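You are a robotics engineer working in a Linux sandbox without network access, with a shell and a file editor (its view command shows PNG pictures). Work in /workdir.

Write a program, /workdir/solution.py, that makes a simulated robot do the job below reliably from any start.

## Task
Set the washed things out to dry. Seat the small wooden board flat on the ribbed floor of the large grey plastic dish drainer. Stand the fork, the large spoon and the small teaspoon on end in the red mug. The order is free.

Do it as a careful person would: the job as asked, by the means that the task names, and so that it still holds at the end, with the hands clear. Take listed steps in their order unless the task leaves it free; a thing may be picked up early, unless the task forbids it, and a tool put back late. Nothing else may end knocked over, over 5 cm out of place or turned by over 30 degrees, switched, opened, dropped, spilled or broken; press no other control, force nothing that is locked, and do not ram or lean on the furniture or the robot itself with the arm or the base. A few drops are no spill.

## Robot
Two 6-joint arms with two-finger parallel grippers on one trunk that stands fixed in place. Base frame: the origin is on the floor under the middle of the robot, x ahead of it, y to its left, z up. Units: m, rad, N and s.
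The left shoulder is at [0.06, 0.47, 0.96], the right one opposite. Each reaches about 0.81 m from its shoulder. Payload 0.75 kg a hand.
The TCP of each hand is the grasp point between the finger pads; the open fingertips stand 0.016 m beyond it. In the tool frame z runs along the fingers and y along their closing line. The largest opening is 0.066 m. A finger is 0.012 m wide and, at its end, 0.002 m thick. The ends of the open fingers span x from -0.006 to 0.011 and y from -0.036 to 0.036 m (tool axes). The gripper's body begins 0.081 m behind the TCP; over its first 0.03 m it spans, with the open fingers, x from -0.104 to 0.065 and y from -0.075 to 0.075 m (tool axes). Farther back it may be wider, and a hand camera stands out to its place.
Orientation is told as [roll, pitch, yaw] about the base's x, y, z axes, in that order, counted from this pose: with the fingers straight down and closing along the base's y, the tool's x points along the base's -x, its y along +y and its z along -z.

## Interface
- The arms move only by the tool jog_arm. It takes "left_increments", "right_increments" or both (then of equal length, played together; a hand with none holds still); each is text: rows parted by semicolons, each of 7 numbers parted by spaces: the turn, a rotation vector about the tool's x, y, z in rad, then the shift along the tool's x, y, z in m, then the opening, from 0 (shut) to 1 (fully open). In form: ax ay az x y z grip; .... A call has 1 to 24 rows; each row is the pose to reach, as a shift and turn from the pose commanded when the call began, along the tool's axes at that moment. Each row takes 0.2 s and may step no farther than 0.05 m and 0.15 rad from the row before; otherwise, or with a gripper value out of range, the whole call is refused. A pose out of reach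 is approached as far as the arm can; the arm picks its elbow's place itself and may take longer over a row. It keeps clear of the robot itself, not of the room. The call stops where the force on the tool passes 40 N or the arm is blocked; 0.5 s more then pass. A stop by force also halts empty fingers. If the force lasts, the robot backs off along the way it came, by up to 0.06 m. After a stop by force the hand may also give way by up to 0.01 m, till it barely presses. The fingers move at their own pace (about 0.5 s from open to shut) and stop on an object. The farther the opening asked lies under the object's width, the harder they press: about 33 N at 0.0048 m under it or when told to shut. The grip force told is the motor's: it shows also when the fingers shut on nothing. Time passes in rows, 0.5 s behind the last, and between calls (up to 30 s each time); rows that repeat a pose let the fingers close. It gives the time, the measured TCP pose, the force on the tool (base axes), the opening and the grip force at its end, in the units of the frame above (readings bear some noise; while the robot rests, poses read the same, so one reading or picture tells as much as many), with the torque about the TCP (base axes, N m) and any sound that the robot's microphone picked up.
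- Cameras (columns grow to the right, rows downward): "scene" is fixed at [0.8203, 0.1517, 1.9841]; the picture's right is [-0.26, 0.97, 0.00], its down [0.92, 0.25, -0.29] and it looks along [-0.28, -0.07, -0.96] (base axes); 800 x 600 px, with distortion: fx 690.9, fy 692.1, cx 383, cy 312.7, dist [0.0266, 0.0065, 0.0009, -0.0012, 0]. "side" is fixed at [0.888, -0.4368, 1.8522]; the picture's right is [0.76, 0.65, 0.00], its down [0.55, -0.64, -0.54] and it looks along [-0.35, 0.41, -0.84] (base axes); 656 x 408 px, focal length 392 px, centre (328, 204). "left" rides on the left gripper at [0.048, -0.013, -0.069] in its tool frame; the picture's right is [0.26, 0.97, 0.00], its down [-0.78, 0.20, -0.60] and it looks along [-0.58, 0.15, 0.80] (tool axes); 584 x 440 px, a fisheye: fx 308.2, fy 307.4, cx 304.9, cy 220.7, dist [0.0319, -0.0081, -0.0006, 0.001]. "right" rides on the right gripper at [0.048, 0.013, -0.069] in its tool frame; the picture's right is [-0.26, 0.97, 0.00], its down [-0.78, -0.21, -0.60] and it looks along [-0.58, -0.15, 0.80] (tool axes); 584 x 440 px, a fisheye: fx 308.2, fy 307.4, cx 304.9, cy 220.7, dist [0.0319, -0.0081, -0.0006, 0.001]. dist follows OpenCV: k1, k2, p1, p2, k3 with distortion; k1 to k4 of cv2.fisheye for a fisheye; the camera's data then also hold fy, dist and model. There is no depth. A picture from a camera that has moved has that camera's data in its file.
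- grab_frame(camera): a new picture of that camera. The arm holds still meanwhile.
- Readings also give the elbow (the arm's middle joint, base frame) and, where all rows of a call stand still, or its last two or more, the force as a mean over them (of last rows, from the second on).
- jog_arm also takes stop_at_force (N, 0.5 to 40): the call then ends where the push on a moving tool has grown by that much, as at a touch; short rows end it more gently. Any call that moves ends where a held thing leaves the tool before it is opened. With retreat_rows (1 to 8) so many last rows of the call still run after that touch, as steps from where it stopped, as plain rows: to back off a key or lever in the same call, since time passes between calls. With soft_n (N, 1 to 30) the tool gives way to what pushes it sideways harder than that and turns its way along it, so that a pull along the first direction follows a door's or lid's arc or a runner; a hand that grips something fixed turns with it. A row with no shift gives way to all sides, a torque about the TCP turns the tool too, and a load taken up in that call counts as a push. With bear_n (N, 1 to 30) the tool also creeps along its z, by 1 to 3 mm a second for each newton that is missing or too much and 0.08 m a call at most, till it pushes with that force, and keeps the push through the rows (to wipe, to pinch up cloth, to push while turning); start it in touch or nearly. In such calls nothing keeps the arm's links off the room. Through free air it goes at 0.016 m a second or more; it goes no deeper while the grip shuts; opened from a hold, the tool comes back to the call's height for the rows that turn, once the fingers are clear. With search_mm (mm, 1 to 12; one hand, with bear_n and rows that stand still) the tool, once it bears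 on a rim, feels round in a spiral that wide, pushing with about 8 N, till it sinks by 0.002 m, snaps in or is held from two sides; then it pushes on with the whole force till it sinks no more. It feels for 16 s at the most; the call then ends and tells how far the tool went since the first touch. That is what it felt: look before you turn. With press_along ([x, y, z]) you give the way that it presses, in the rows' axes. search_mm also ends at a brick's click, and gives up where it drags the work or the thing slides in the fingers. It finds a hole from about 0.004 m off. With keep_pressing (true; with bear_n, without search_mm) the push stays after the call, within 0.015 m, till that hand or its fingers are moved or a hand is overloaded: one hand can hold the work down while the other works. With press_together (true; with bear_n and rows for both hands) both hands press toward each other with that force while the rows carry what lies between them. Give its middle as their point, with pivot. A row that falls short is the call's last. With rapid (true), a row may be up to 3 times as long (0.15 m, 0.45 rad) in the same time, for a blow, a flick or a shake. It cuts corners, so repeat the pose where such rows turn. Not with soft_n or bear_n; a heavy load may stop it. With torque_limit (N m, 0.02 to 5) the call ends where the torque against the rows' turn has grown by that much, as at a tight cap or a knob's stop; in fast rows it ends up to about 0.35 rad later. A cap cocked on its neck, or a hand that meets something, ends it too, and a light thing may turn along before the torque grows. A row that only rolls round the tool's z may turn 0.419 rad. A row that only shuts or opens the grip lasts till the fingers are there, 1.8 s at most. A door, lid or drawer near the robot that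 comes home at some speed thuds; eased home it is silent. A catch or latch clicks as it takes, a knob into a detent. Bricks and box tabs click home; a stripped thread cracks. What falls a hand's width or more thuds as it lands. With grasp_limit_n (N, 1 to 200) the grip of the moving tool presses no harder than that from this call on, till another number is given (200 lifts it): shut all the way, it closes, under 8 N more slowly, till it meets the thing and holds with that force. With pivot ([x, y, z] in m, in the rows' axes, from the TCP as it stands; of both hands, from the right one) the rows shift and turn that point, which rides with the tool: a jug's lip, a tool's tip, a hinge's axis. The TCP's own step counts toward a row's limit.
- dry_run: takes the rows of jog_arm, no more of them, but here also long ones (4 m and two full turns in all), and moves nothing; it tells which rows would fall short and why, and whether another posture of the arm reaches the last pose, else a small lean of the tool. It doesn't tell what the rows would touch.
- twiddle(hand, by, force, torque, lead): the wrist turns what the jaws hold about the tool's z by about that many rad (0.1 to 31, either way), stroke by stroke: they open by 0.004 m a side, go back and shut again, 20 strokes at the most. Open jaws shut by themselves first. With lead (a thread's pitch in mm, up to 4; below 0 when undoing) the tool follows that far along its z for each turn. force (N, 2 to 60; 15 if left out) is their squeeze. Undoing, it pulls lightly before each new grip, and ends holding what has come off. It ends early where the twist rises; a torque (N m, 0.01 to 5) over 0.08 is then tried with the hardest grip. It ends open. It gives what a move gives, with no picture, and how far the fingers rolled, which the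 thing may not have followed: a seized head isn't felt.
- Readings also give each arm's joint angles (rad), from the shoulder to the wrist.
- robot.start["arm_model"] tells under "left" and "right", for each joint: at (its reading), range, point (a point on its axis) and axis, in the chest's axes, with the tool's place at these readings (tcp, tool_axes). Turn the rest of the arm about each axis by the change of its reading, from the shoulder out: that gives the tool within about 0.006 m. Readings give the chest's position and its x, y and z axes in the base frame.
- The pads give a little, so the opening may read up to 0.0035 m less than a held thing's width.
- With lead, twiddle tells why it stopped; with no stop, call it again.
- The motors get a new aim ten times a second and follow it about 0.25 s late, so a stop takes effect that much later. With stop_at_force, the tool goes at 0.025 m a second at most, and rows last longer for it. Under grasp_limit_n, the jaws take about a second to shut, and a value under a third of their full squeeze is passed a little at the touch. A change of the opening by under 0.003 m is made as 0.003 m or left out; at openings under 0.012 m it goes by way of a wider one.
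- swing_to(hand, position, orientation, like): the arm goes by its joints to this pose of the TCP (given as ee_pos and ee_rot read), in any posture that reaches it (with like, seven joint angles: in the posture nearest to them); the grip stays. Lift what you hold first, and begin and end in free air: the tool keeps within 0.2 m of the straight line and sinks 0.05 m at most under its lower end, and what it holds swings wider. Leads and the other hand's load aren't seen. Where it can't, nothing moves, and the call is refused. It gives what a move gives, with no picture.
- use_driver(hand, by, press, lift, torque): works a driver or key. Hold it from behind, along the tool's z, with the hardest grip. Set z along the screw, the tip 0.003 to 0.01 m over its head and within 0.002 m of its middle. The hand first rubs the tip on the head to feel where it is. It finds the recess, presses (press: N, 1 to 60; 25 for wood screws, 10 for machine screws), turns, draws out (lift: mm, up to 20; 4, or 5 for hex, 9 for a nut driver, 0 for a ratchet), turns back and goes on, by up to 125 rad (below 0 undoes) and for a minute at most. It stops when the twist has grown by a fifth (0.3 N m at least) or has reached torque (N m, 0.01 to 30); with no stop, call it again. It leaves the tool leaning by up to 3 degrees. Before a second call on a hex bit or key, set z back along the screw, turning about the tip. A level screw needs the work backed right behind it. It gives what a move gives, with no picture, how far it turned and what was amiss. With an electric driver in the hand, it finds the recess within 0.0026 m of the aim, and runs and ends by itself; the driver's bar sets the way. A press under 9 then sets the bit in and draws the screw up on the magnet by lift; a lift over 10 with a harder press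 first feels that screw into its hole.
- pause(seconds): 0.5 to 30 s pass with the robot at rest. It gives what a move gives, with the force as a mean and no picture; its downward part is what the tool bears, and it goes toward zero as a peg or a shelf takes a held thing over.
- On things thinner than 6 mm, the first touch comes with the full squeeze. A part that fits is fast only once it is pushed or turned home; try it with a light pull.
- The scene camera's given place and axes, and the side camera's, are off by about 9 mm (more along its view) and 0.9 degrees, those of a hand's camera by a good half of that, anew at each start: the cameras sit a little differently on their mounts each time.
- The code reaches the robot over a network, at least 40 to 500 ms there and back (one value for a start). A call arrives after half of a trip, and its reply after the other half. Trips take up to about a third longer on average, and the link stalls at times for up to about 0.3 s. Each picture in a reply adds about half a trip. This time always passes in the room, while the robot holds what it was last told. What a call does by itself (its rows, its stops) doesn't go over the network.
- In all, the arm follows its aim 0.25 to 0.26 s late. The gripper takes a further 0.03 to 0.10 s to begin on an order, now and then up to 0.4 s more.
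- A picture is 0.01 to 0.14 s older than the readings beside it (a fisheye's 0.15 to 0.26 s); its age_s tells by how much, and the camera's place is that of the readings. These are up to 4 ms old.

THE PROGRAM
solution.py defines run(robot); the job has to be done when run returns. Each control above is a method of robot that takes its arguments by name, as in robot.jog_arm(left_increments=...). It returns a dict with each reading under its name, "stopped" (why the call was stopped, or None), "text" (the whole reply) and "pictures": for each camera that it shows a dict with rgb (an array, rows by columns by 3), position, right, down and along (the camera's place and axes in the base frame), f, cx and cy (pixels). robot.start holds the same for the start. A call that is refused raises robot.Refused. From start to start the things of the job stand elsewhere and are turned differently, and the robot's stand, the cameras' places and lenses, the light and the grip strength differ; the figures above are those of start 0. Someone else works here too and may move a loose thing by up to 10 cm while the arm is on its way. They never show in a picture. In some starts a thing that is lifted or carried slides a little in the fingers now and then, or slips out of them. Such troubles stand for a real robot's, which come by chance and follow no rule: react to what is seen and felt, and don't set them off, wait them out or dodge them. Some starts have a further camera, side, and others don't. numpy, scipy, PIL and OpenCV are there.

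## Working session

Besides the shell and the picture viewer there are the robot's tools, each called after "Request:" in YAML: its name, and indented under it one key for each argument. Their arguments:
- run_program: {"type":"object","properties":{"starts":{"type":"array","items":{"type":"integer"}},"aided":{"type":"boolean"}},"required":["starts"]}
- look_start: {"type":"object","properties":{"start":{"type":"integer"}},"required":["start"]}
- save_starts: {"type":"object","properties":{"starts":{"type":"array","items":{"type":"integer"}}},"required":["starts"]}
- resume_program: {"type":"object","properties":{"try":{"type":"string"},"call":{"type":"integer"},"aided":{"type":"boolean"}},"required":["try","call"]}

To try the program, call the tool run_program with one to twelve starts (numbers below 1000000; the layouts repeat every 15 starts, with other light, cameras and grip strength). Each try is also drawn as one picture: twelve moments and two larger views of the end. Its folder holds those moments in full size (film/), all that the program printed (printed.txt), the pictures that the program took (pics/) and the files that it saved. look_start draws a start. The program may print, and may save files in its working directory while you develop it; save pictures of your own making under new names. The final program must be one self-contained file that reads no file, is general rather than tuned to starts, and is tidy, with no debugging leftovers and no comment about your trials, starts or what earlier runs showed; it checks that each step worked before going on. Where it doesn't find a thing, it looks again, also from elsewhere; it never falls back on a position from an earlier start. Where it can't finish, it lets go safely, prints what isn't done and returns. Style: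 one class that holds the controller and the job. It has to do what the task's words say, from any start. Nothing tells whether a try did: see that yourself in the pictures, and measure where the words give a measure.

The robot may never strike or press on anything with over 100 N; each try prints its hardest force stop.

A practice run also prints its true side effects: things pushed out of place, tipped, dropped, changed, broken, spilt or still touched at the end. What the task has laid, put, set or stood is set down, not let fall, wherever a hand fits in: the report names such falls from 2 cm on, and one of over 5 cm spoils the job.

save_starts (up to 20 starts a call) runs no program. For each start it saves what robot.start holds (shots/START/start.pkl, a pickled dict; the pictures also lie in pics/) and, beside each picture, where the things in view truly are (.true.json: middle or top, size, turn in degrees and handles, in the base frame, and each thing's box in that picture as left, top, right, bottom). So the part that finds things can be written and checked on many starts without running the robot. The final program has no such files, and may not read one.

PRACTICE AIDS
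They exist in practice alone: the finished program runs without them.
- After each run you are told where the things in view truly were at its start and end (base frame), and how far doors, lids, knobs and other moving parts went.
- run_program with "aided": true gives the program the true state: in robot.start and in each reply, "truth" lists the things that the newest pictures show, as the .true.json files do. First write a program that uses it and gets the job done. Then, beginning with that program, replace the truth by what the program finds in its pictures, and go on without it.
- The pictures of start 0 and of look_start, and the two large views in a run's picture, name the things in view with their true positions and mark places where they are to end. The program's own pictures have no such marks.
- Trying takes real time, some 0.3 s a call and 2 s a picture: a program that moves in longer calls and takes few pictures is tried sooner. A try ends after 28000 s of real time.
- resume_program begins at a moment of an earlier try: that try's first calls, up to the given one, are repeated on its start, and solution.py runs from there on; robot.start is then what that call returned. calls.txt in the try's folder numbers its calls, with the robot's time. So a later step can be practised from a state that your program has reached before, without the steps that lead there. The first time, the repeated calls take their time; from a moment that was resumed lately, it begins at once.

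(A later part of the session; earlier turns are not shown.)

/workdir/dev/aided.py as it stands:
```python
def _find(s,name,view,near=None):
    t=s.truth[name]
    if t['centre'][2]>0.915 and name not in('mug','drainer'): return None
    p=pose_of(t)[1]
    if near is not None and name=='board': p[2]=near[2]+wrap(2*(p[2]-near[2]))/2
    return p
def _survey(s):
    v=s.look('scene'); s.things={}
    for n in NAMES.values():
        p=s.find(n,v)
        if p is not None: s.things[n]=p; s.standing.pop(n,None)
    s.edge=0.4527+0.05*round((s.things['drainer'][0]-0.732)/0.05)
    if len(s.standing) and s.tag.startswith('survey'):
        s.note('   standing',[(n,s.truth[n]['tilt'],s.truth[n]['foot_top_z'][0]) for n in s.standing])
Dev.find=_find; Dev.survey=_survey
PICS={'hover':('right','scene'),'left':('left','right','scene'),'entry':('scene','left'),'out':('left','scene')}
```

```bash
cd /workdir; ls; wc -l src/*; cat build.sh; cat nn.sh
```

```text
build.sh
dev
nn.sh
pics
runs
shots
solution.py
src
start0
t_.py
tools_m.py
  469 src/a_head.py
  126 src/b_motion.py
  133 src/c_calib.py
  147 src/d_see.py
  366 src/e_plan.py
  284 src/f_job.py
 1525 total
#!/bin/bash
cd /workdir
case $1 in
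 final) cat src/[a-z]_*.py > solution.py;;
 dev) cat src/[a-z]_*.py dev/logged.py > solution.py;;
 aided) cat src/[a-z]_*.py dev/logged.py dev/aided.py > solution.py;;
esac
python -c "import ast;ast.parse(open('solution.py').read())"
#!/bin/bash
for d in /workdir/runs/$1*; do echo "== $(basename $d)"; grep -v "survey\|calibrate" $d/notes.txt | cut -c1-${2:-140} | awk '{k=$0; sub(/^[0-9]+ [0-9]+s /,"",k); if (c[k]++<2) print}' | head -${3:-45}; done
```

```bash
cd /workdir; cat src/a_head* src/b_motion*
```

```text
"""Stands the cutlery in the red mug and lays the small board in the dish drainer.

Both arms are first calibrated against the scene camera by the counter's grain. Things are found by their
outlines, and every pose is planned against a model of the gripper and of what stands on the counter.
"""
from itertools import product
from types import SimpleNamespace as Record

import cv2
import numpy as np
from scipy.optimize import least_squares, minimize
from scipy.spatial.transform import Rotation

# The arms. Joints: waist, shoulder, elbow, forearm roll, wrist pitch, wrist roll.
HANDS = ("right", "left")
SHOULDER = {"right": np.array([0.06, -0.47, 0.96]), "left": np.array([0.06, 0.47, 0.96])}
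JOINT_SIGN = {"right": np.ones(6), "left": np.array([-1.0, 1, 1, -1, 1, -1])}
UPPER_ARM, FOREARM, WRIST_TO_TCP = np.array([0.06, 0.0, 0.3]), 0.3, 0.2
TOOL_ON_WRIST = np.array([[0.0, 0, 1], [0, 1, 0], [-1, 0, 0]])
FINGERS_DOWN = np.diag([-1.0, 1, -1])
JOINT_MIN = np.array([-3.05, -1.81, 0.035, -3.05, -1.83, -3.05])
JOINT_MAX = np.array([3.05, 1.22, 3.10, 3.05, 2.19, 3.05])
ELBOW_MIN = 0.7  # stretched farther, the joints' friction reads as a force over the limit
LAG_RISING = np.array([-0.002, 0.008, -0.003, -0.004, -0.002, -0.006])  # reading less command, as a joint rises
LAG_FALLING = np.array([0.002, 0.042, 0.012, 0.004, 0.008, 0.006])

# The gripper, in tool axes. Finger sections: z, least x, most x, thickness. Body boxes: two corners.
HALF_OPENING = 0.033
GRASP_OPENING, RELEASE_OPENING, PINCH_OPENING = 0.5, 0.4, 0.6
HELD_WIDTHS = 0.003, 0.02  # between these the fingers hold a handle or the board
FINGERTIP = np.array([0.003, 0.0, 0.016])
CAMERA_PLACE = np.array([0.048, 0.0, -0.069])
FINGER_SECTIONS = np.array([[16, -4, 11, 3], [0, -9, 13, 9], [-20, -18, 20, 18], [-40, -28, 28, 27],
                            [-60, -32, 32, 35], [-80, -32, 32, 35]]) / 1000
BODY_BOXES = np.array([[[-36, -75, -105], [33, 75, -80]], [[33, -22, -105], [66, 28, -72]],
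                       [[-38, -25, -230], [25, 25, -105]], [[-115, -35, -148], [-38, 35, -103]]]) / 1000

# The things. Cutlery: distances from the handle's end, and the half widths there.
COUNTER_Z, EDGE_RADIUS, EDGE_DEPTH = 0.9, 0.012, 0.025
EDGE_BLUR = 0.003  # the rounded edge catches the light, and so seems to lie farther in
CUTLERY = {
    "teaspoon": ([0, .094, .098, .105, .115, .125, .132, .135], [.0075, .0033, .008, .012, .014, .012, .007, .002]),
    "large spoon": ([0, .129, .134, .143, .157, .171, .181, .185], [.008, .0033, .011, .0165, .019, .016, .009, .002]),
    "fork": ([0, .137, .143, .150, .162, .195], [.008, .0033, .008, .012, .012, .0115]),
}
MUG_RADIUS, MUG_INNER, MUG_FLOOR, MUG_RIM = 0.04, 0.036, 0.905, 0.992
MUG_HANDLE = np.insert([[.05, .974], [.06, .972], [.068, .962], [.07, .95], [.066, .938], [.056, .928]], 1, 0, axis=1)
BOARD_HALF, BOARD_THICKNESS = np.array([0.0675, 0.06]), 0.008
DRAINER_HALF, DRAINER_RIM, DRAINER_FLOOR = np.array([0.197, 0.155]), 0.99, 0.92
RIBS_OFFSET, RIBS_HALF = -0.03, np.array([0.125, 0.1])  # the ribbed floor, along and across the drainer
BOARD_INSET = 0.028  # how far inside the counter's edge the board's middle stays
PRESS_TILT = 0.62  # tilted farther, the fingertips lose their hold on what they draw
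PRESS_GAP = 0.008
STANDING_REACH = (0.102, 0.117, 0.13)  # how far from its foot a piece of cutlery is held to be stood in the mug
ANY_REACH = np.arange(0.021, 0.17, 0.016)  # grips that do for laying a piece of cutlery elsewhere
BOARD_LIFT = np.array([0.06, 0.0, 0.13])
EXTENT = {"mug": (0.08, MUG_RIM), "drainer": (0.25, DRAINER_RIM)}  # radius and top of the tall things
DOUBT = 0.3  # what a point of an outline counts against a pose, where it is seen and has no support
THINGS = ("drainer", "mug", "board", *CUTLERY)
MOST_TRIES, MOST_STEPS = 12, 60  # with one thing, and in all
FAR = 0.045  # gaps wider than this don't count

# Poses with a view of bare counter: heading and distance from the shoulder, height, tilt, roll and lean.
CALIBRATION_POSES = {
    "right": [(.6, .5, 1.06, .4, 0, -.4), (0, .45, 1.1, 0, -1.2, .4), (.1, .45, 1.1, 1, 0, .4), (.3, .5, 1.1, 1, .4, -.4),
              (.6, .55, 1.1, 1, 1.2, -.4), (.5, .65, 1.1, 1, 2, .4), (.1, .5, 1.08, .2, 2.8, .4)],
    "left": [(-.9, .6, 1.06, .6, -.4, .4), (-.9, .45, 1.1, 1, -2.4, .4), (-.5, .55, 1.08, .4, 0, -.4),
             (-.7, .5, 1.1, 1, .4, .4), (-.5, .6, 1.1, 1, .8, -.4), (-.6, .6, 1.1, 1, 2, -.4), (-.5, .5, 1.1, .2, 2.4, -.4)],
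}
# Where the hands search for what the scene camera doesn't show: hand, distance from the counter's edge, and y.
LOOKOUTS = (("right", 0.12, -0.3), ("right", 0.12, -0.1), ("right", 0.12, -0.52), ("right", 0.28, -0.3),
            ("left", 0.12, 0.02), ("left", 0.28, 0.3))

UP = np.array([0.0, 0.0, 1.0])


def about(axis, angle):
    """Rotation matrices about the x, y or z axis (0, 1, 2)."""
    i, j = (axis + 1) % 3, (axis + 2) % 3
    matrix = np.zeros(np.shape(angle) + (3, 3))
    matrix[..., axis, axis] = 1
    matrix[..., i, i] = matrix[..., j, j] = np.cos(angle)
    matrix[..., j, i] = np.sin(angle)
    matrix[..., i, j] = -np.sin(angle)
    return matrix


def turn(vector):
    return Rotation.from_rotvec(vector).as_matrix()


def turn_between(axes, goal):
    """The rotation vector, in the first axes, that leads to the second."""
    return Rotation.from_matrix(axes.T @ goal).as_rotvec()


def wrap(angle):
    return (angle + np.pi) % (2 * np.pi) - np.pi


def along(heading):
    return np.stack([np.cos(heading), np.sin(heading), np.zeros(np.shape(heading))], -1)


def norm(vectors):
    return np.linalg.norm(vectors, axis=-1)


def apply(axes, vectors):
    return np.einsum("...ij,...j->...i", axes, vectors)


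def placed(position, axes, points):
    """Points that ride with one pose or with many, in the base frame."""
    return position[..., None, :] + points @ np.swapaxes(axes, -1, -2)


def grid(*values):
    """All combinations of the values, one flat array for each argument."""
    return [a.ravel() for a in np.meshgrid(*values, indexing="ij")]


def tool_axes(heading, tilt, roll=0.0, lean=0.0):
    """Fingers down, tilted forward along the heading, leaned sideways and rolled about themselves."""
    return about(2, heading) @ about(1, -tilt) @ about(0, lean) @ FINGERS_DOWN @ about(2, roll)


def euler(axes):
    matrix = axes @ FINGERS_DOWN
    yaw = np.arctan2(matrix[1, 0], matrix[0, 0])
    rest = about(2, -yaw) @ matrix
    return [float(np.arctan2(-rest[1, 2], rest[1, 1])), float(np.arctan2(-rest[2, 0], rest[0, 0])), float(yaw)]


def elbow_of(hand, q):
    return SHOULDER[hand] + about(2, q[..., 0]) @ about(1, q[..., 1]) @ UPPER_ARM


def forward(hand, q):
    """Position and axes of the TCP at these joint angles."""
    forearm = about(2, q[..., 0]) @ about(1, q[..., 1] + q[..., 2] - np.pi / 2)
    axes = forearm @ about(0, q[..., 3]) @ about(1, q[..., 4]) @ about(0, q[..., 5]) @ TOOL_ON_WRIST
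    return elbow_of(hand, q) + forearm[..., 0] * FOREARM + axes[..., 2] * WRIST_TO_TCP, axes


def inverse(hand, position, axes, flip):
    """Joint angles for TCP poses, with the wrist bent up where flip is set; nan where out of reach."""
    wrist = position - axes[..., 2] * WRIST_TO_TCP - SHOULDER[hand]
    upper, slant, span = norm(UPPER_ARM), np.arctan2(UPPER_ARM[0], UPPER_ARM[2]), norm(wrist)
    with np.errstate(invalid="ignore"):
        at_shoulder = np.arccos((upper ** 2 + span ** 2 - FOREARM ** 2) / (2 * upper * span))
        at_elbow = np.arccos((upper ** 2 + FOREARM ** 2 - span ** 2) / (2 * upper * FOREARM))
    waist = np.arctan2(wrist[..., 1], wrist[..., 0])
    shoulder = np.arctan2(norm(wrist[..., :2]), wrist[..., 2]) - at_shoulder - slant
    elbow = np.pi - at_elbow + slant
    rest = about(1, np.pi / 2 - shoulder - elbow) @ about(2, -waist) @ axes @ TOOL_ON_WRIST.T
    sign = np.where(flip, -1.0, 1.0)
    return np.stack([waist, shoulder, elbow, np.arctan2(sign * rest[..., 1, 0], -sign * rest[..., 2, 0]),
                     sign * np.arccos(np.clip(rest[..., 0, 0], -1, 1)),
                     np.arctan2(sign * rest[..., 0, 1], sign * rest[..., 0, 2])], -1)


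def nearest(hand, position, axes, like):
    """The joint angles for one pose that lie nearest to the given ones."""
    both = [inverse(hand, position, axes, flip) for flip in (False, True)]
    return min(both, key=lambda q: np.abs(q - like).sum())


def comfortable(q, margin=0.15):
    """Whether the arm can work in these postures."""
    return np.all((q > JOINT_MIN + margin) & (q < JOINT_MAX - margin), -1) & (q[..., 2] > ELBOW_MIN)


def smooth(q, then):
    """Whether the arm can work in both postures and go from one to the other without turning its wrist over."""
    return comfortable(q) & comfortable(then) & (np.abs(q - then).max(-1) < 0.9)


def effort(q, then):
    """The cost of carrying a thing from one posture to another; straightening the wrist on the way counts extra."""
    return 0.08 * np.abs(q - then).sum(-1) + 0.4 * (q[..., 4] * then[..., 4] < 0)


def paced(hand, q, goal):
    """Postures from one to another, each about a row's length after the one before."""
    positions, axes = forward(hand, np.linspace(q, goal, 21))
    turns = [norm(turn_between(a, b)) for a, b in zip(axes, axes[1:])]
    rows = 20 * max(norm(np.diff(positions, axis=0)).max() / 0.035, max(turns) / 0.12, np.abs(goal - q).max() / 3)
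    return np.linspace(q, goal, int(rows) + 2)[1:]


def bearing(hand, point):
    return np.arctan2(point[1] - SHOULDER[hand][1], point[0] - SHOULDER[hand][0])


def hovering(axes):
    """The way from a pose on the counter to where the hand hovers before it."""
    return 0.02 * UP - 0.035 * axes[..., 2]


def leaving(axes):
    """The way that the hand backs off what it has stood in the mug."""
    return 0.012 * UP - 0.05 * axes[..., 2]


def finger_points(opening):
    """Points on the edges of both fingers."""
    heights = np.array([16, 8, 0, -10, -20, -30, -40, -50, -60, -75]) / 1000
    low, high, thick = (np.interp(-heights, -FINGER_SECTIONS[:, 0], FINGER_SECTIONS[:, k]) for k in (1, 2, 3))
    edges = [(low, 0 * thick), (high, 0 * thick), (0.4 * low, thick), (0.4 * high, thick)]
    return np.concatenate([np.c_[x, side * (opening * HALF_OPENING + y), heights] for x, y in edges for side in (1, -1)])


def box_points(low, high, spacing):
    """Points on the faces of a box."""
    points = np.c_[tuple(grid(*[np.linspace(a, b, int((b - a) / spacing) + 2) for a, b in zip(low, high)]))]
    return points[np.any(np.isclose(points, low) | np.isclose(points, high), axis=1)]


BODY_POINTS = np.concatenate([box_points(low, high, 0.024) for low, high in BODY_BOXES])


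def box_distance(points, pose, half, top):
    """Signed distance to an upright box without a bottom; the pose is x, y and heading."""
    beyond = np.abs((points[..., :2] - pose[:2]) @ about(2, pose[2])[:2, :2]) - half
    return step_distance(step_distance(beyond[..., 0], beyond[..., 1]), points[..., 2] - top)


def rod_distance(points, start, end, radius):
    share = np.clip((points - start) @ (end - start) / np.sum((end - start) ** 2), 0, 1)
    return norm(points - start - share[..., None] * (end - start)) - radius


def arm_distance(points, hand, q):
    """Distance to an arm in one posture."""
    position, axes = forward(hand, q)
    tips, palm, wrist, plate, far_plate = placed(position, axes, np.array(
        [[0, 0, -0.02], [0, 0, -0.09], [0, 0, -WRIST_TO_TCP], [-0.04, 0, -0.125], [-0.09, 0, -0.125]]))
    rods = ((tips, palm, 0.055), (palm, (palm + wrist) / 2, 0.085), (palm, wrist, 0.05), (plate, far_plate, 0.045),
            (wrist, elbow_of(hand, q), 0.05))
    return np.min([rod_distance(points, *rod) for rod in rods], 0)


def other(hand):
    return HANDS[1 - HANDS.index(hand)]


def step_distance(beside, above):
    """Signed distance to a slab, from how far a point lies beside and above it."""
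    return np.hypot(np.maximum(beside, 0), np.maximum(above, 0)) + np.minimum(np.maximum(beside, above), 0)


def length_of(name):
    return CUTLERY[name][0][-1]


def ends_of(name, pose):
    """The handle's end and the head's tip of a lying piece of cutlery."""
    return np.r_[pose[:2], COUNTER_Z + 0.003] + np.outer([-0.5, 0.5], length_of(name) * along(pose[2]))


def skeleton(name, pose):
    """Three rods that stand for a lying piece of cutlery: its shaft and both edges of its head."""
    (stations, widths), (handle, tip) = CUTLERY[name], ends_of(name, pose)
    head, aside = np.array([handle + (stations[1] + 0.004) * along(pose[2]), tip]), max(widths) * along(pose[2] + np.pi / 2)
    return np.array([[handle, tip], head + aside, head - aside])


def rod_points(rods):
    return np.concatenate([np.linspace(start, end, int(norm(end - start) / 0.014) + 2) for start, end in rods])


def footprint(name, pose):
    """Points that mark the room which the board or a piece of cutlery takes on the counter."""
    if name == "board":
        points = box_points(np.r_[-BOARD_HALF, 0], np.r_[BOARD_HALF, 0], 0.02)
    else:
        stations = np.linspace(0, length_of(name), 16)
        points = np.concatenate([np.c_[stations - stations[-1] / 2, side * np.interp(stations, *CUTLERY[name]), 0 * stations]
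                                 for side in (1, -1)])
    return placed(np.r_[pose[:2], COUNTER_Z + 0.004], about(2, pose[2]), points)


def carried(position, axes, pose, new_pose):
    """A pose of the tool, moved along with a thing from one place on the counter to another."""
    change = about(2, new_pose[2] - pose[2])
    return (position - np.r_[pose[:2], 0]) @ change.T + np.r_[new_pose[:2], 0], change @ axes


def project(view, points):
    """Pixel columns and rows of points in the base frame."""
    x, y, z = np.moveaxis((points - view.position) @ view.axes, -1, 0)
    k = view.dist
    if view.fisheye:
        radius = np.hypot(x, y) + 1e-9
        angle = np.arctan2(radius, z)
        scale = angle * np.polyval([k[3], k[2], k[1], k[0], 1], np.minimum(angle, 1.4) ** 2) / radius
        flat = [x * scale, y * scale]
    else:
        a, b = (np.clip(v / np.maximum(z, 1e-3), -3, 3) for v in (x, y))
        square = a * a + b * b
        scale = np.polyval([k[4], k[1], k[0], 1], np.minimum(square, 1))
        flat = [a * scale + 2 * k[2] * a * b + k[3] * (square + 2 * a * a),
                b * scale + 2 * k[3] * a * b + k[2] * (square + 2 * b * b)]
    return (np.stack(flat, -1) * view.focal + view.centre).astype(np.float32)


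def top_view(view, image, box, height, step):
    """An image of the view redrawn on a level plane (rows along x, columns along y), and where it is seen."""
    x, y = np.meshgrid(np.arange(box[0], box[1], step), np.arange(box[2], box[3], step), indexing="ij")
    points = np.stack([x, y, np.full_like(x, height)], -1)
    pixels, distance = project(view, points), norm(points - view.position)
    pixel_size = distance / view.focal[0]
    drawn = cv2.remap(image, pixels, None, cv2.INTER_LINEAR)
    for ratio in (2, 4):
        fine = step > ratio * pixel_size
        if fine.any():
            drawn[fine] = cv2.remap(cv2.GaussianBlur(image, (0, 0), 0.6 * ratio), pixels, None, cv2.INTER_LINEAR)[fine]
    sharp = pixel_size * distance < 0.005 * (view.position[2] - height)
    return drawn, sharp & (x > view.front) & (cv2.remap(view.free, pixels, None, cv2.INTER_NEAREST) > 0)


def blur(image, seen, sigma):
    weight = seen.astype(np.float32)
    return cv2.GaussianBlur(image * weight, (0, 0), sigma) / (cv2.GaussianBlur(weight, (0, 0), sigma) + 1e-4)


def brightness(view):
    return view.rgb.mean(-1, dtype=np.float32)


def whiteness(view):
    return cv2.min(cv2.min(view.rgb[..., 0], view.rgb[..., 1]), view.rgb[..., 2]).astype(np.float32)


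def warmth(view):
    return 2 * (view.rgb[..., 0].astype(np.float32) - view.rgb[..., 2])


def redness(view):
    """Which pixels have the mug's red, unlike the yellow and brown of wood."""
    red, green, blue = np.moveaxis(np.log(cv2.blur(view.rgb, (3, 3)) + np.float32(12)), -1, 0)
    return (np.minimum(red - green - 0.15, red + blue - 2 * green) > 0.15).astype(np.float32)


def sample(image, pixels):
    return cv2.remap(image, pixels.astype(np.float32), None, cv2.INTER_LINEAR)


def slopes(view, image, box, height, step):
    """The way that an image falls off on a level plane, at most 1 long, and as a third channel where it is seen."""
    drawn, seen = top_view(view, image, box, height, step)
    falling = -np.dstack(np.gradient(blur(drawn, seen, 1)))
    seen = cv2.erode(seen.astype(np.float32), np.ones((3, 3)))[..., None]
    steepest = cv2.dilate(norm(falling), np.ones((3, 3)))[..., None]
    return np.dstack([seen * falling / np.hypot(steepest, 5), seen])


def contour(corners, spacing):
    """Points along a polygon that runs anticlockwise, and the outward normals there."""
    corners = np.c_[corners, np.zeros(len(corners))]
    sides = np.roll(corners, -1, 0) - corners
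    counts = np.maximum(np.round(norm(sides) / spacing), 1).astype(int)
    points = [corner + np.outer((np.arange(count) + 0.5) / count, side) for corner, side, count in zip(corners, sides, counts)]
    return np.concatenate(points), np.repeat(np.cross(sides, UP) / norm(sides)[:, None], counts, 0)


def rounded_box(half, radius):
    angles = (np.arange(16) + 0.5) * np.pi / 8
    return (np.sign(along(angles)) * np.r_[half - radius, 0] + radius * along(angles))[:, :2]


def outline_of(name):
    """What a thing is known by: its outline, in parts, and the image in which it is brighter than what is around it.

    Low and high are the heights of its near and far sides; where it is shaded, it may as well be darker.
    """
    if name in CUTLERY:
        stations, widths = np.array(CUTLERY[name])
        flank = np.c_[stations - stations[-1] / 2, -widths]
        points, normals = contour(np.r_[flank, flank[::-1] * [1, -1]], 0.003)
        head = points[:, 0] > flank[1, 0]
        return Record(points=points, normals=normals, parts=2 * head + (points[:, 1] > 0), image=whiteness, step=0.003,
                      low=np.where(head, 0.006, 0.002), high=np.where(head, 0.006, 0.004), shaded=head, sweep=2 * np.pi)
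    if name == "board":
        points, normals = contour(BOARD_HALF * [[1, -1], [1, 1], [-1, 1], [-1, -1]], 0.004)
        return Record(points=points, normals=normals, parts=np.round(normals @ [1, 2, 0]), image=warmth, step=0.004,
                      low=0.0, high=BOARD_THICKNESS, shaded=False, sweep=np.pi)
    if name == "mug":
        ring, rim = along(np.arange(48) * np.pi / 24), MUG_RIM - COUNTER_Z
        return Record(points=np.r_[(MUG_INNER - 0.001) * ring, (MUG_RADIUS + 0.001) * ring], normals=np.r_[ring, -ring],
                      parts=np.arange(96) // 48, image=warmth, step=0.002, low=rim, high=rim, shaded=False, sweep=0.0)
    (outer, outward), (inner, inward) = (contour(rounded_box(DRAINER_HALF - band, 0.034 - band), 0.01) for band in (0, 0.015))
    rim = DRAINER_RIM - COUNTER_Z
    return Record(points=np.r_[outer, inner], normals=np.r_[outward, -inward], parts=np.arange(len(outer) + len(inner)) < len(outer),
                  image=whiteness, step=0.005, low=rim, high=rim, shaded=False, sweep=2.0)


def around(pose, reach):
    return pose[0] - reach, pose[0] + reach, pose[1] - reach, pose[1] + reach


def search(outline, view, box, headings, level):
    """The poses in a box, on a coarse grid, at which an outline has most support in a view."""
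    step, half = outline.step, int(norm(outline.points).max() / outline.step) + 1
    field = slopes(view, outline.image(view), np.add(box, half * step * np.array([-1, 1, -1, 1])), level + np.mean(outline.high), step)
    scores = []
    for heading in headings:
        template, cells = np.zeros((2 * half + 1, 2 * half + 1, 3), np.float32), outline.points @ about(2, heading).T / step
        np.add.at(template, tuple(np.round(cells[:, :2] + half).astype(int).T), outline.normals @ about(2, heading).T - DOUBT * UP)
        scores.append(cv2.matchTemplate(field, template, cv2.TM_CCORR))
    best, heading = np.max(scores, 0), headings[np.argmax(scores, 0)]
    peaks = np.argwhere((best == cv2.dilate(best, np.ones((9, 9)))) & (best > max(0.35 * best.max(), 3)))
    peaks = peaks[np.argsort(-best[tuple(peaks.T)])[:7]]
    return np.c_[peaks * step + [box[0], box[2]], heading[tuple(peaks.T)]]


def refine(outline, view, pose, level):
    """Fits an outline to a view from a pose close by, and tells how much of it is seen and how well it is borne out."""
    step, radius, height = 0.4 * outline.step, norm(outline.points).max(), level + np.mean(outline.high)
    box = around(pose, radius + 0.02)
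    field = slopes(view, outline.image(view), box, height, step)

    def support(poses):
        axes = about(2, poses[:, 2])
        rays = placed(poses * [1, 1, 0], axes, outline.points) - view.position * [1, 1, 0]
        normals = outline.normals @ np.swapaxes(axes, 1, 2)
        heights = level + np.where(np.sum(normals * rays, -1) < 0, outline.low, outline.high)
        flat = view.position + rays * ((view.position[2] - height) / (view.position[2] - heights))[..., None]
        found = sample(field, (flat[..., 1::-1] - [box[2], box[0]]) / step)
        evidence = np.sum(found * normals, -1)
        return np.maximum(evidence, -0.6 * evidence, where=outline.shaded, out=evidence), found[..., 2]

    moves = np.c_[tuple(grid(*[np.arange(-3, 4)] * 2, np.arange(-3, 4) / radius if outline.sweep else [0]))]
    for scale in (1.2, 1.2, 0.5, 0.2):
        poses = pose + scale * step * moves
        evidence, seen = support(poses)
        k = np.argmax(np.sum(evidence - DOUBT * seen, -1) - 0.01 * scale * norm(moves[:, :2]))
        pose = poses[k]
    evidence, seen = evidence[k], seen[k]
    parts = [evidence[part].sum() / seen[part].sum() for part in outline.parts == np.unique(outline.parts)[:, None]
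             if seen[part].mean() > 0.3]
    return Record(pose=pose, share=seen.mean(), support=np.sum(evidence - DOUBT * seen),
                  average=evidence.sum() / (seen.sum() + 1), least=min(parts, default=0.0))


def fits_of(outline, view, box, headings, level):
    """The fits of an outline in a box, at headings between two bounds."""
    count = int((headings[1] - headings[0]) * norm(outline.points).max() / (1.3 * outline.step)) + 1
    return [refine(outline, view, pose, level) for pose in search(outline, view, box, np.linspace(*headings, count), level)]


def grain(view, box, step):
    """The counter's fine pattern as the view shows it from above."""
    image, seen = top_view(view, np.log(brightness(view) + 12), box, COUNTER_Z, step)
    wood = cv2.blur(top_view(view, warmth(view), box, COUNTER_Z, step)[0], (5, 5)) > 90
    seen &= cv2.dilate(wood.astype(np.uint8), np.ones((7, 7))) == 0
    detail = blur(image, seen, 1) - blur(image, seen, 5)
    return (detail / np.sqrt(blur(detail ** 2, seen, 10) + 1e-4) * seen).astype(np.float32), seen


class Setback(Exception):
    """A step did not work; the job looks again and tries anew."""


class Refusal(Setback):
    """The robot refused a call and has not moved."""


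class DryingJob:
    """The controller of both arms and the job that they do."""

    def __init__(self, robot):
        self.robot = robot
        self.readings = robot.start
        self.command = dict.fromkeys(HANDS)  # commanded joint angles, None when they aren't known
        self.moved = set()  # the hand that has only just come to rest
        self.opening = dict.fromkeys(HANDS, 1.0)
        self.load = dict.fromkeys(HANDS)  # points of what a hand holds, in tool axes
        self.errors = np.zeros((5, 6))  # scene camera's pose; of each arm its joints' zeros and its camera's mount
        self.matches = []
        self.edge = 0.4  # x of the counter's front edge; a safe guess until it has been seen
        self.things = {}  # x, y and heading of what lies on the counter
        self.standing = {}  # the skeletons of the cutlery in the mug
        self.seated = None  # the board's pose on the ribs, once it has been seen to lie flat there
        self.searches = []  # for each search that was in vain, what it didn't find
        self.holding = None
        self.way_out = dict.fromkeys(HANDS)  # a pose in free air, for a hand that is in a tight place
        self.shifted = {name: [] for name in CUTLERY}  # the places that each piece has been moved away from
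        self.tries = dict.fromkeys(["board", *CUTLERY], 0)
        self.finished = False
        self.random = np.random.default_rng(0)

    # ---- Moving -------------------------------------------------------------------------------------------

    def call(self, control, **arguments):
        try:
            reply = getattr(self.robot, control)(**arguments)
        except self.robot.Refused as refusal:
            raise Refusal(f"{control} was refused: {refusal}")
        if control != "grab_frame":
            self.readings = reply
        return reply

    def read_joints(self, hand):
        return np.array(self.readings[hand + "_joint angles"])[[0, 1, 3, 4, 5, 6]] * JOINT_SIGN[hand]

    def zeros(self, hand):
        return self.errors[1 + 2 * HANDS.index(hand)]

    def joints(self, hand):
        return self.read_joints(hand) + self.zeros(hand)

    def pose(self, hand):
        return forward(hand, self.joints(hand))

    def check(self, hand, reply):
        """Notes a move. After a stop the commanded pose is unknown and the step has failed."""
        self.moved = {hand}
        if reply["stopped"]:
            self.command[hand] = None
            raise Setback(reply["stopped"])

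    def swing(self, hand, q):
        """Goes by the joints to a posture, allowing for how they trail."""
        rising = np.clip((q - self.joints(hand)) / 0.01, -1, 1) / 2 + 0.5
        command = q - self.zeros(hand) - rising * LAG_RISING - (1 - rising) * LAG_FALLING
        position, axes = forward(hand, command)
        reply = self.call("swing_to", hand=hand, position=position.tolist(), orientation=euler(axes),
                          like=np.insert(command * JOINT_SIGN[hand], 2, 0.0).tolist())
        self.command[hand] = command
        self.check(hand, reply)

    def jog(self, hand, rows, **options):
        text = ";".join(" ".join(f"{value:.5f}" for value in row) for row in rows)
        self.check(hand, self.call("jog_arm", **{hand + "_increments": text}, **options))

    def follow(self, hand, path, opening):
        """Leads the arm through closely spaced postures, commanding each joint ahead by its lag."""
        if self.command[hand] is None:
            self.swing(hand, self.joints(hand))
        q, commands = self.joints(hand), [self.command[hand]]
        lag = self.read_joints(hand) - commands[0]
        short = np.abs(path[-1] - q) < 0.05
        rising = np.where(short, np.minimum(lag, LAG_RISING), LAG_RISING)
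        falling = np.where(short, np.maximum(lag, LAG_FALLING), LAG_FALLING)
        for goal in path:
            lag = lag + (np.where(goal > q, rising, falling) - lag) * np.minimum(1, np.abs(goal - q) / 0.01)
            q, command = goal, goal - self.zeros(hand) - lag
            (a, a_axes), (b, b_axes) = forward(hand, commands[-1]), forward(hand, command)
            parts = int(max(norm(b - a) / 0.04, norm(turn_between(a_axes, b_axes)) / 0.13)) + 1
            commands += list(np.linspace(commands[-1], command, parts + 1)[1:])
        commands.append(commands[-1])
        openings = np.r_[np.linspace(self.opening[hand], opening, len(commands) - 1), opening]
        self.opening[hand] = opening
        for first in range(0, len(commands) - 1, 24):
            positions, axes = forward(hand, np.array(commands[first:first + 25]))
            self.jog(hand, [[*turn_between(axes[0], axes[k]), *(positions[k] - positions[0]) @ axes[0],
                             openings[first + k]] for k in range(1, len(positions))])
        self.command[hand] = nearest(hand, *forward(hand, commands[-1]), self.read_joints(hand))
        if not np.abs(self.command[hand] - self.read_joints(hand)).max() < 0.15:
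            self.command[hand] = None

    def line(self, hand, position, axes=None, opening=None, step=0.02):
        """Moves the TCP in a straight line, by about one step a row."""
        start, start_axes = self.pose(hand)
        rotation = np.zeros(3) if axes is None else turn_between(start_axes, axes)
        parts = int(max(norm(position - start) / step, norm(rotation) / (4 * step))) + 1
        path = [self.joints(hand)]
        for share in np.linspace(0, 1, parts + 1)[1:]:
            path.append(nearest(hand, start + (position - start) * share, start_axes @ turn(rotation * share), path[-1]))
        if not np.all((np.array(path[1:]) > JOINT_MIN - 0.05) & (np.array(path[1:]) < JOINT_MAX + 0.05)):
            raise Setback("a pose is out of reach")
        self.follow(hand, path[1:], self.opening[hand] if opening is None else opening)

    def settle(self, hand, position, axes, opening=None, step=0.02):
        """Moves in a line and corrects what the soft joints leave over."""
        for _ in range(3):
            self.line(hand, position, axes, opening, step)
            if norm(self.pose(hand)[0] - position) < 0.0025:
                break

    def bear(self, hand, force, shifts, openings):
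        """Presses down with a force, while the tool goes through these level shifts and these openings."""
        axes = forward(hand, self.read_joints(hand))[1]
        self.command[hand], self.opening[hand] = None, openings[-1]
        self.jog(hand, np.c_[0 * shifts, shifts @ axes, openings], bear_n=force, press_along=(-UP @ axes).tolist())

    def grip(self, hand, opening):
        self.opening[hand] = opening
        self.jog(hand, [[0, 0, 0, 0, 0, 0, opening]] * 3)

    def width(self, hand):
        return self.readings[hand + "_width"]
```

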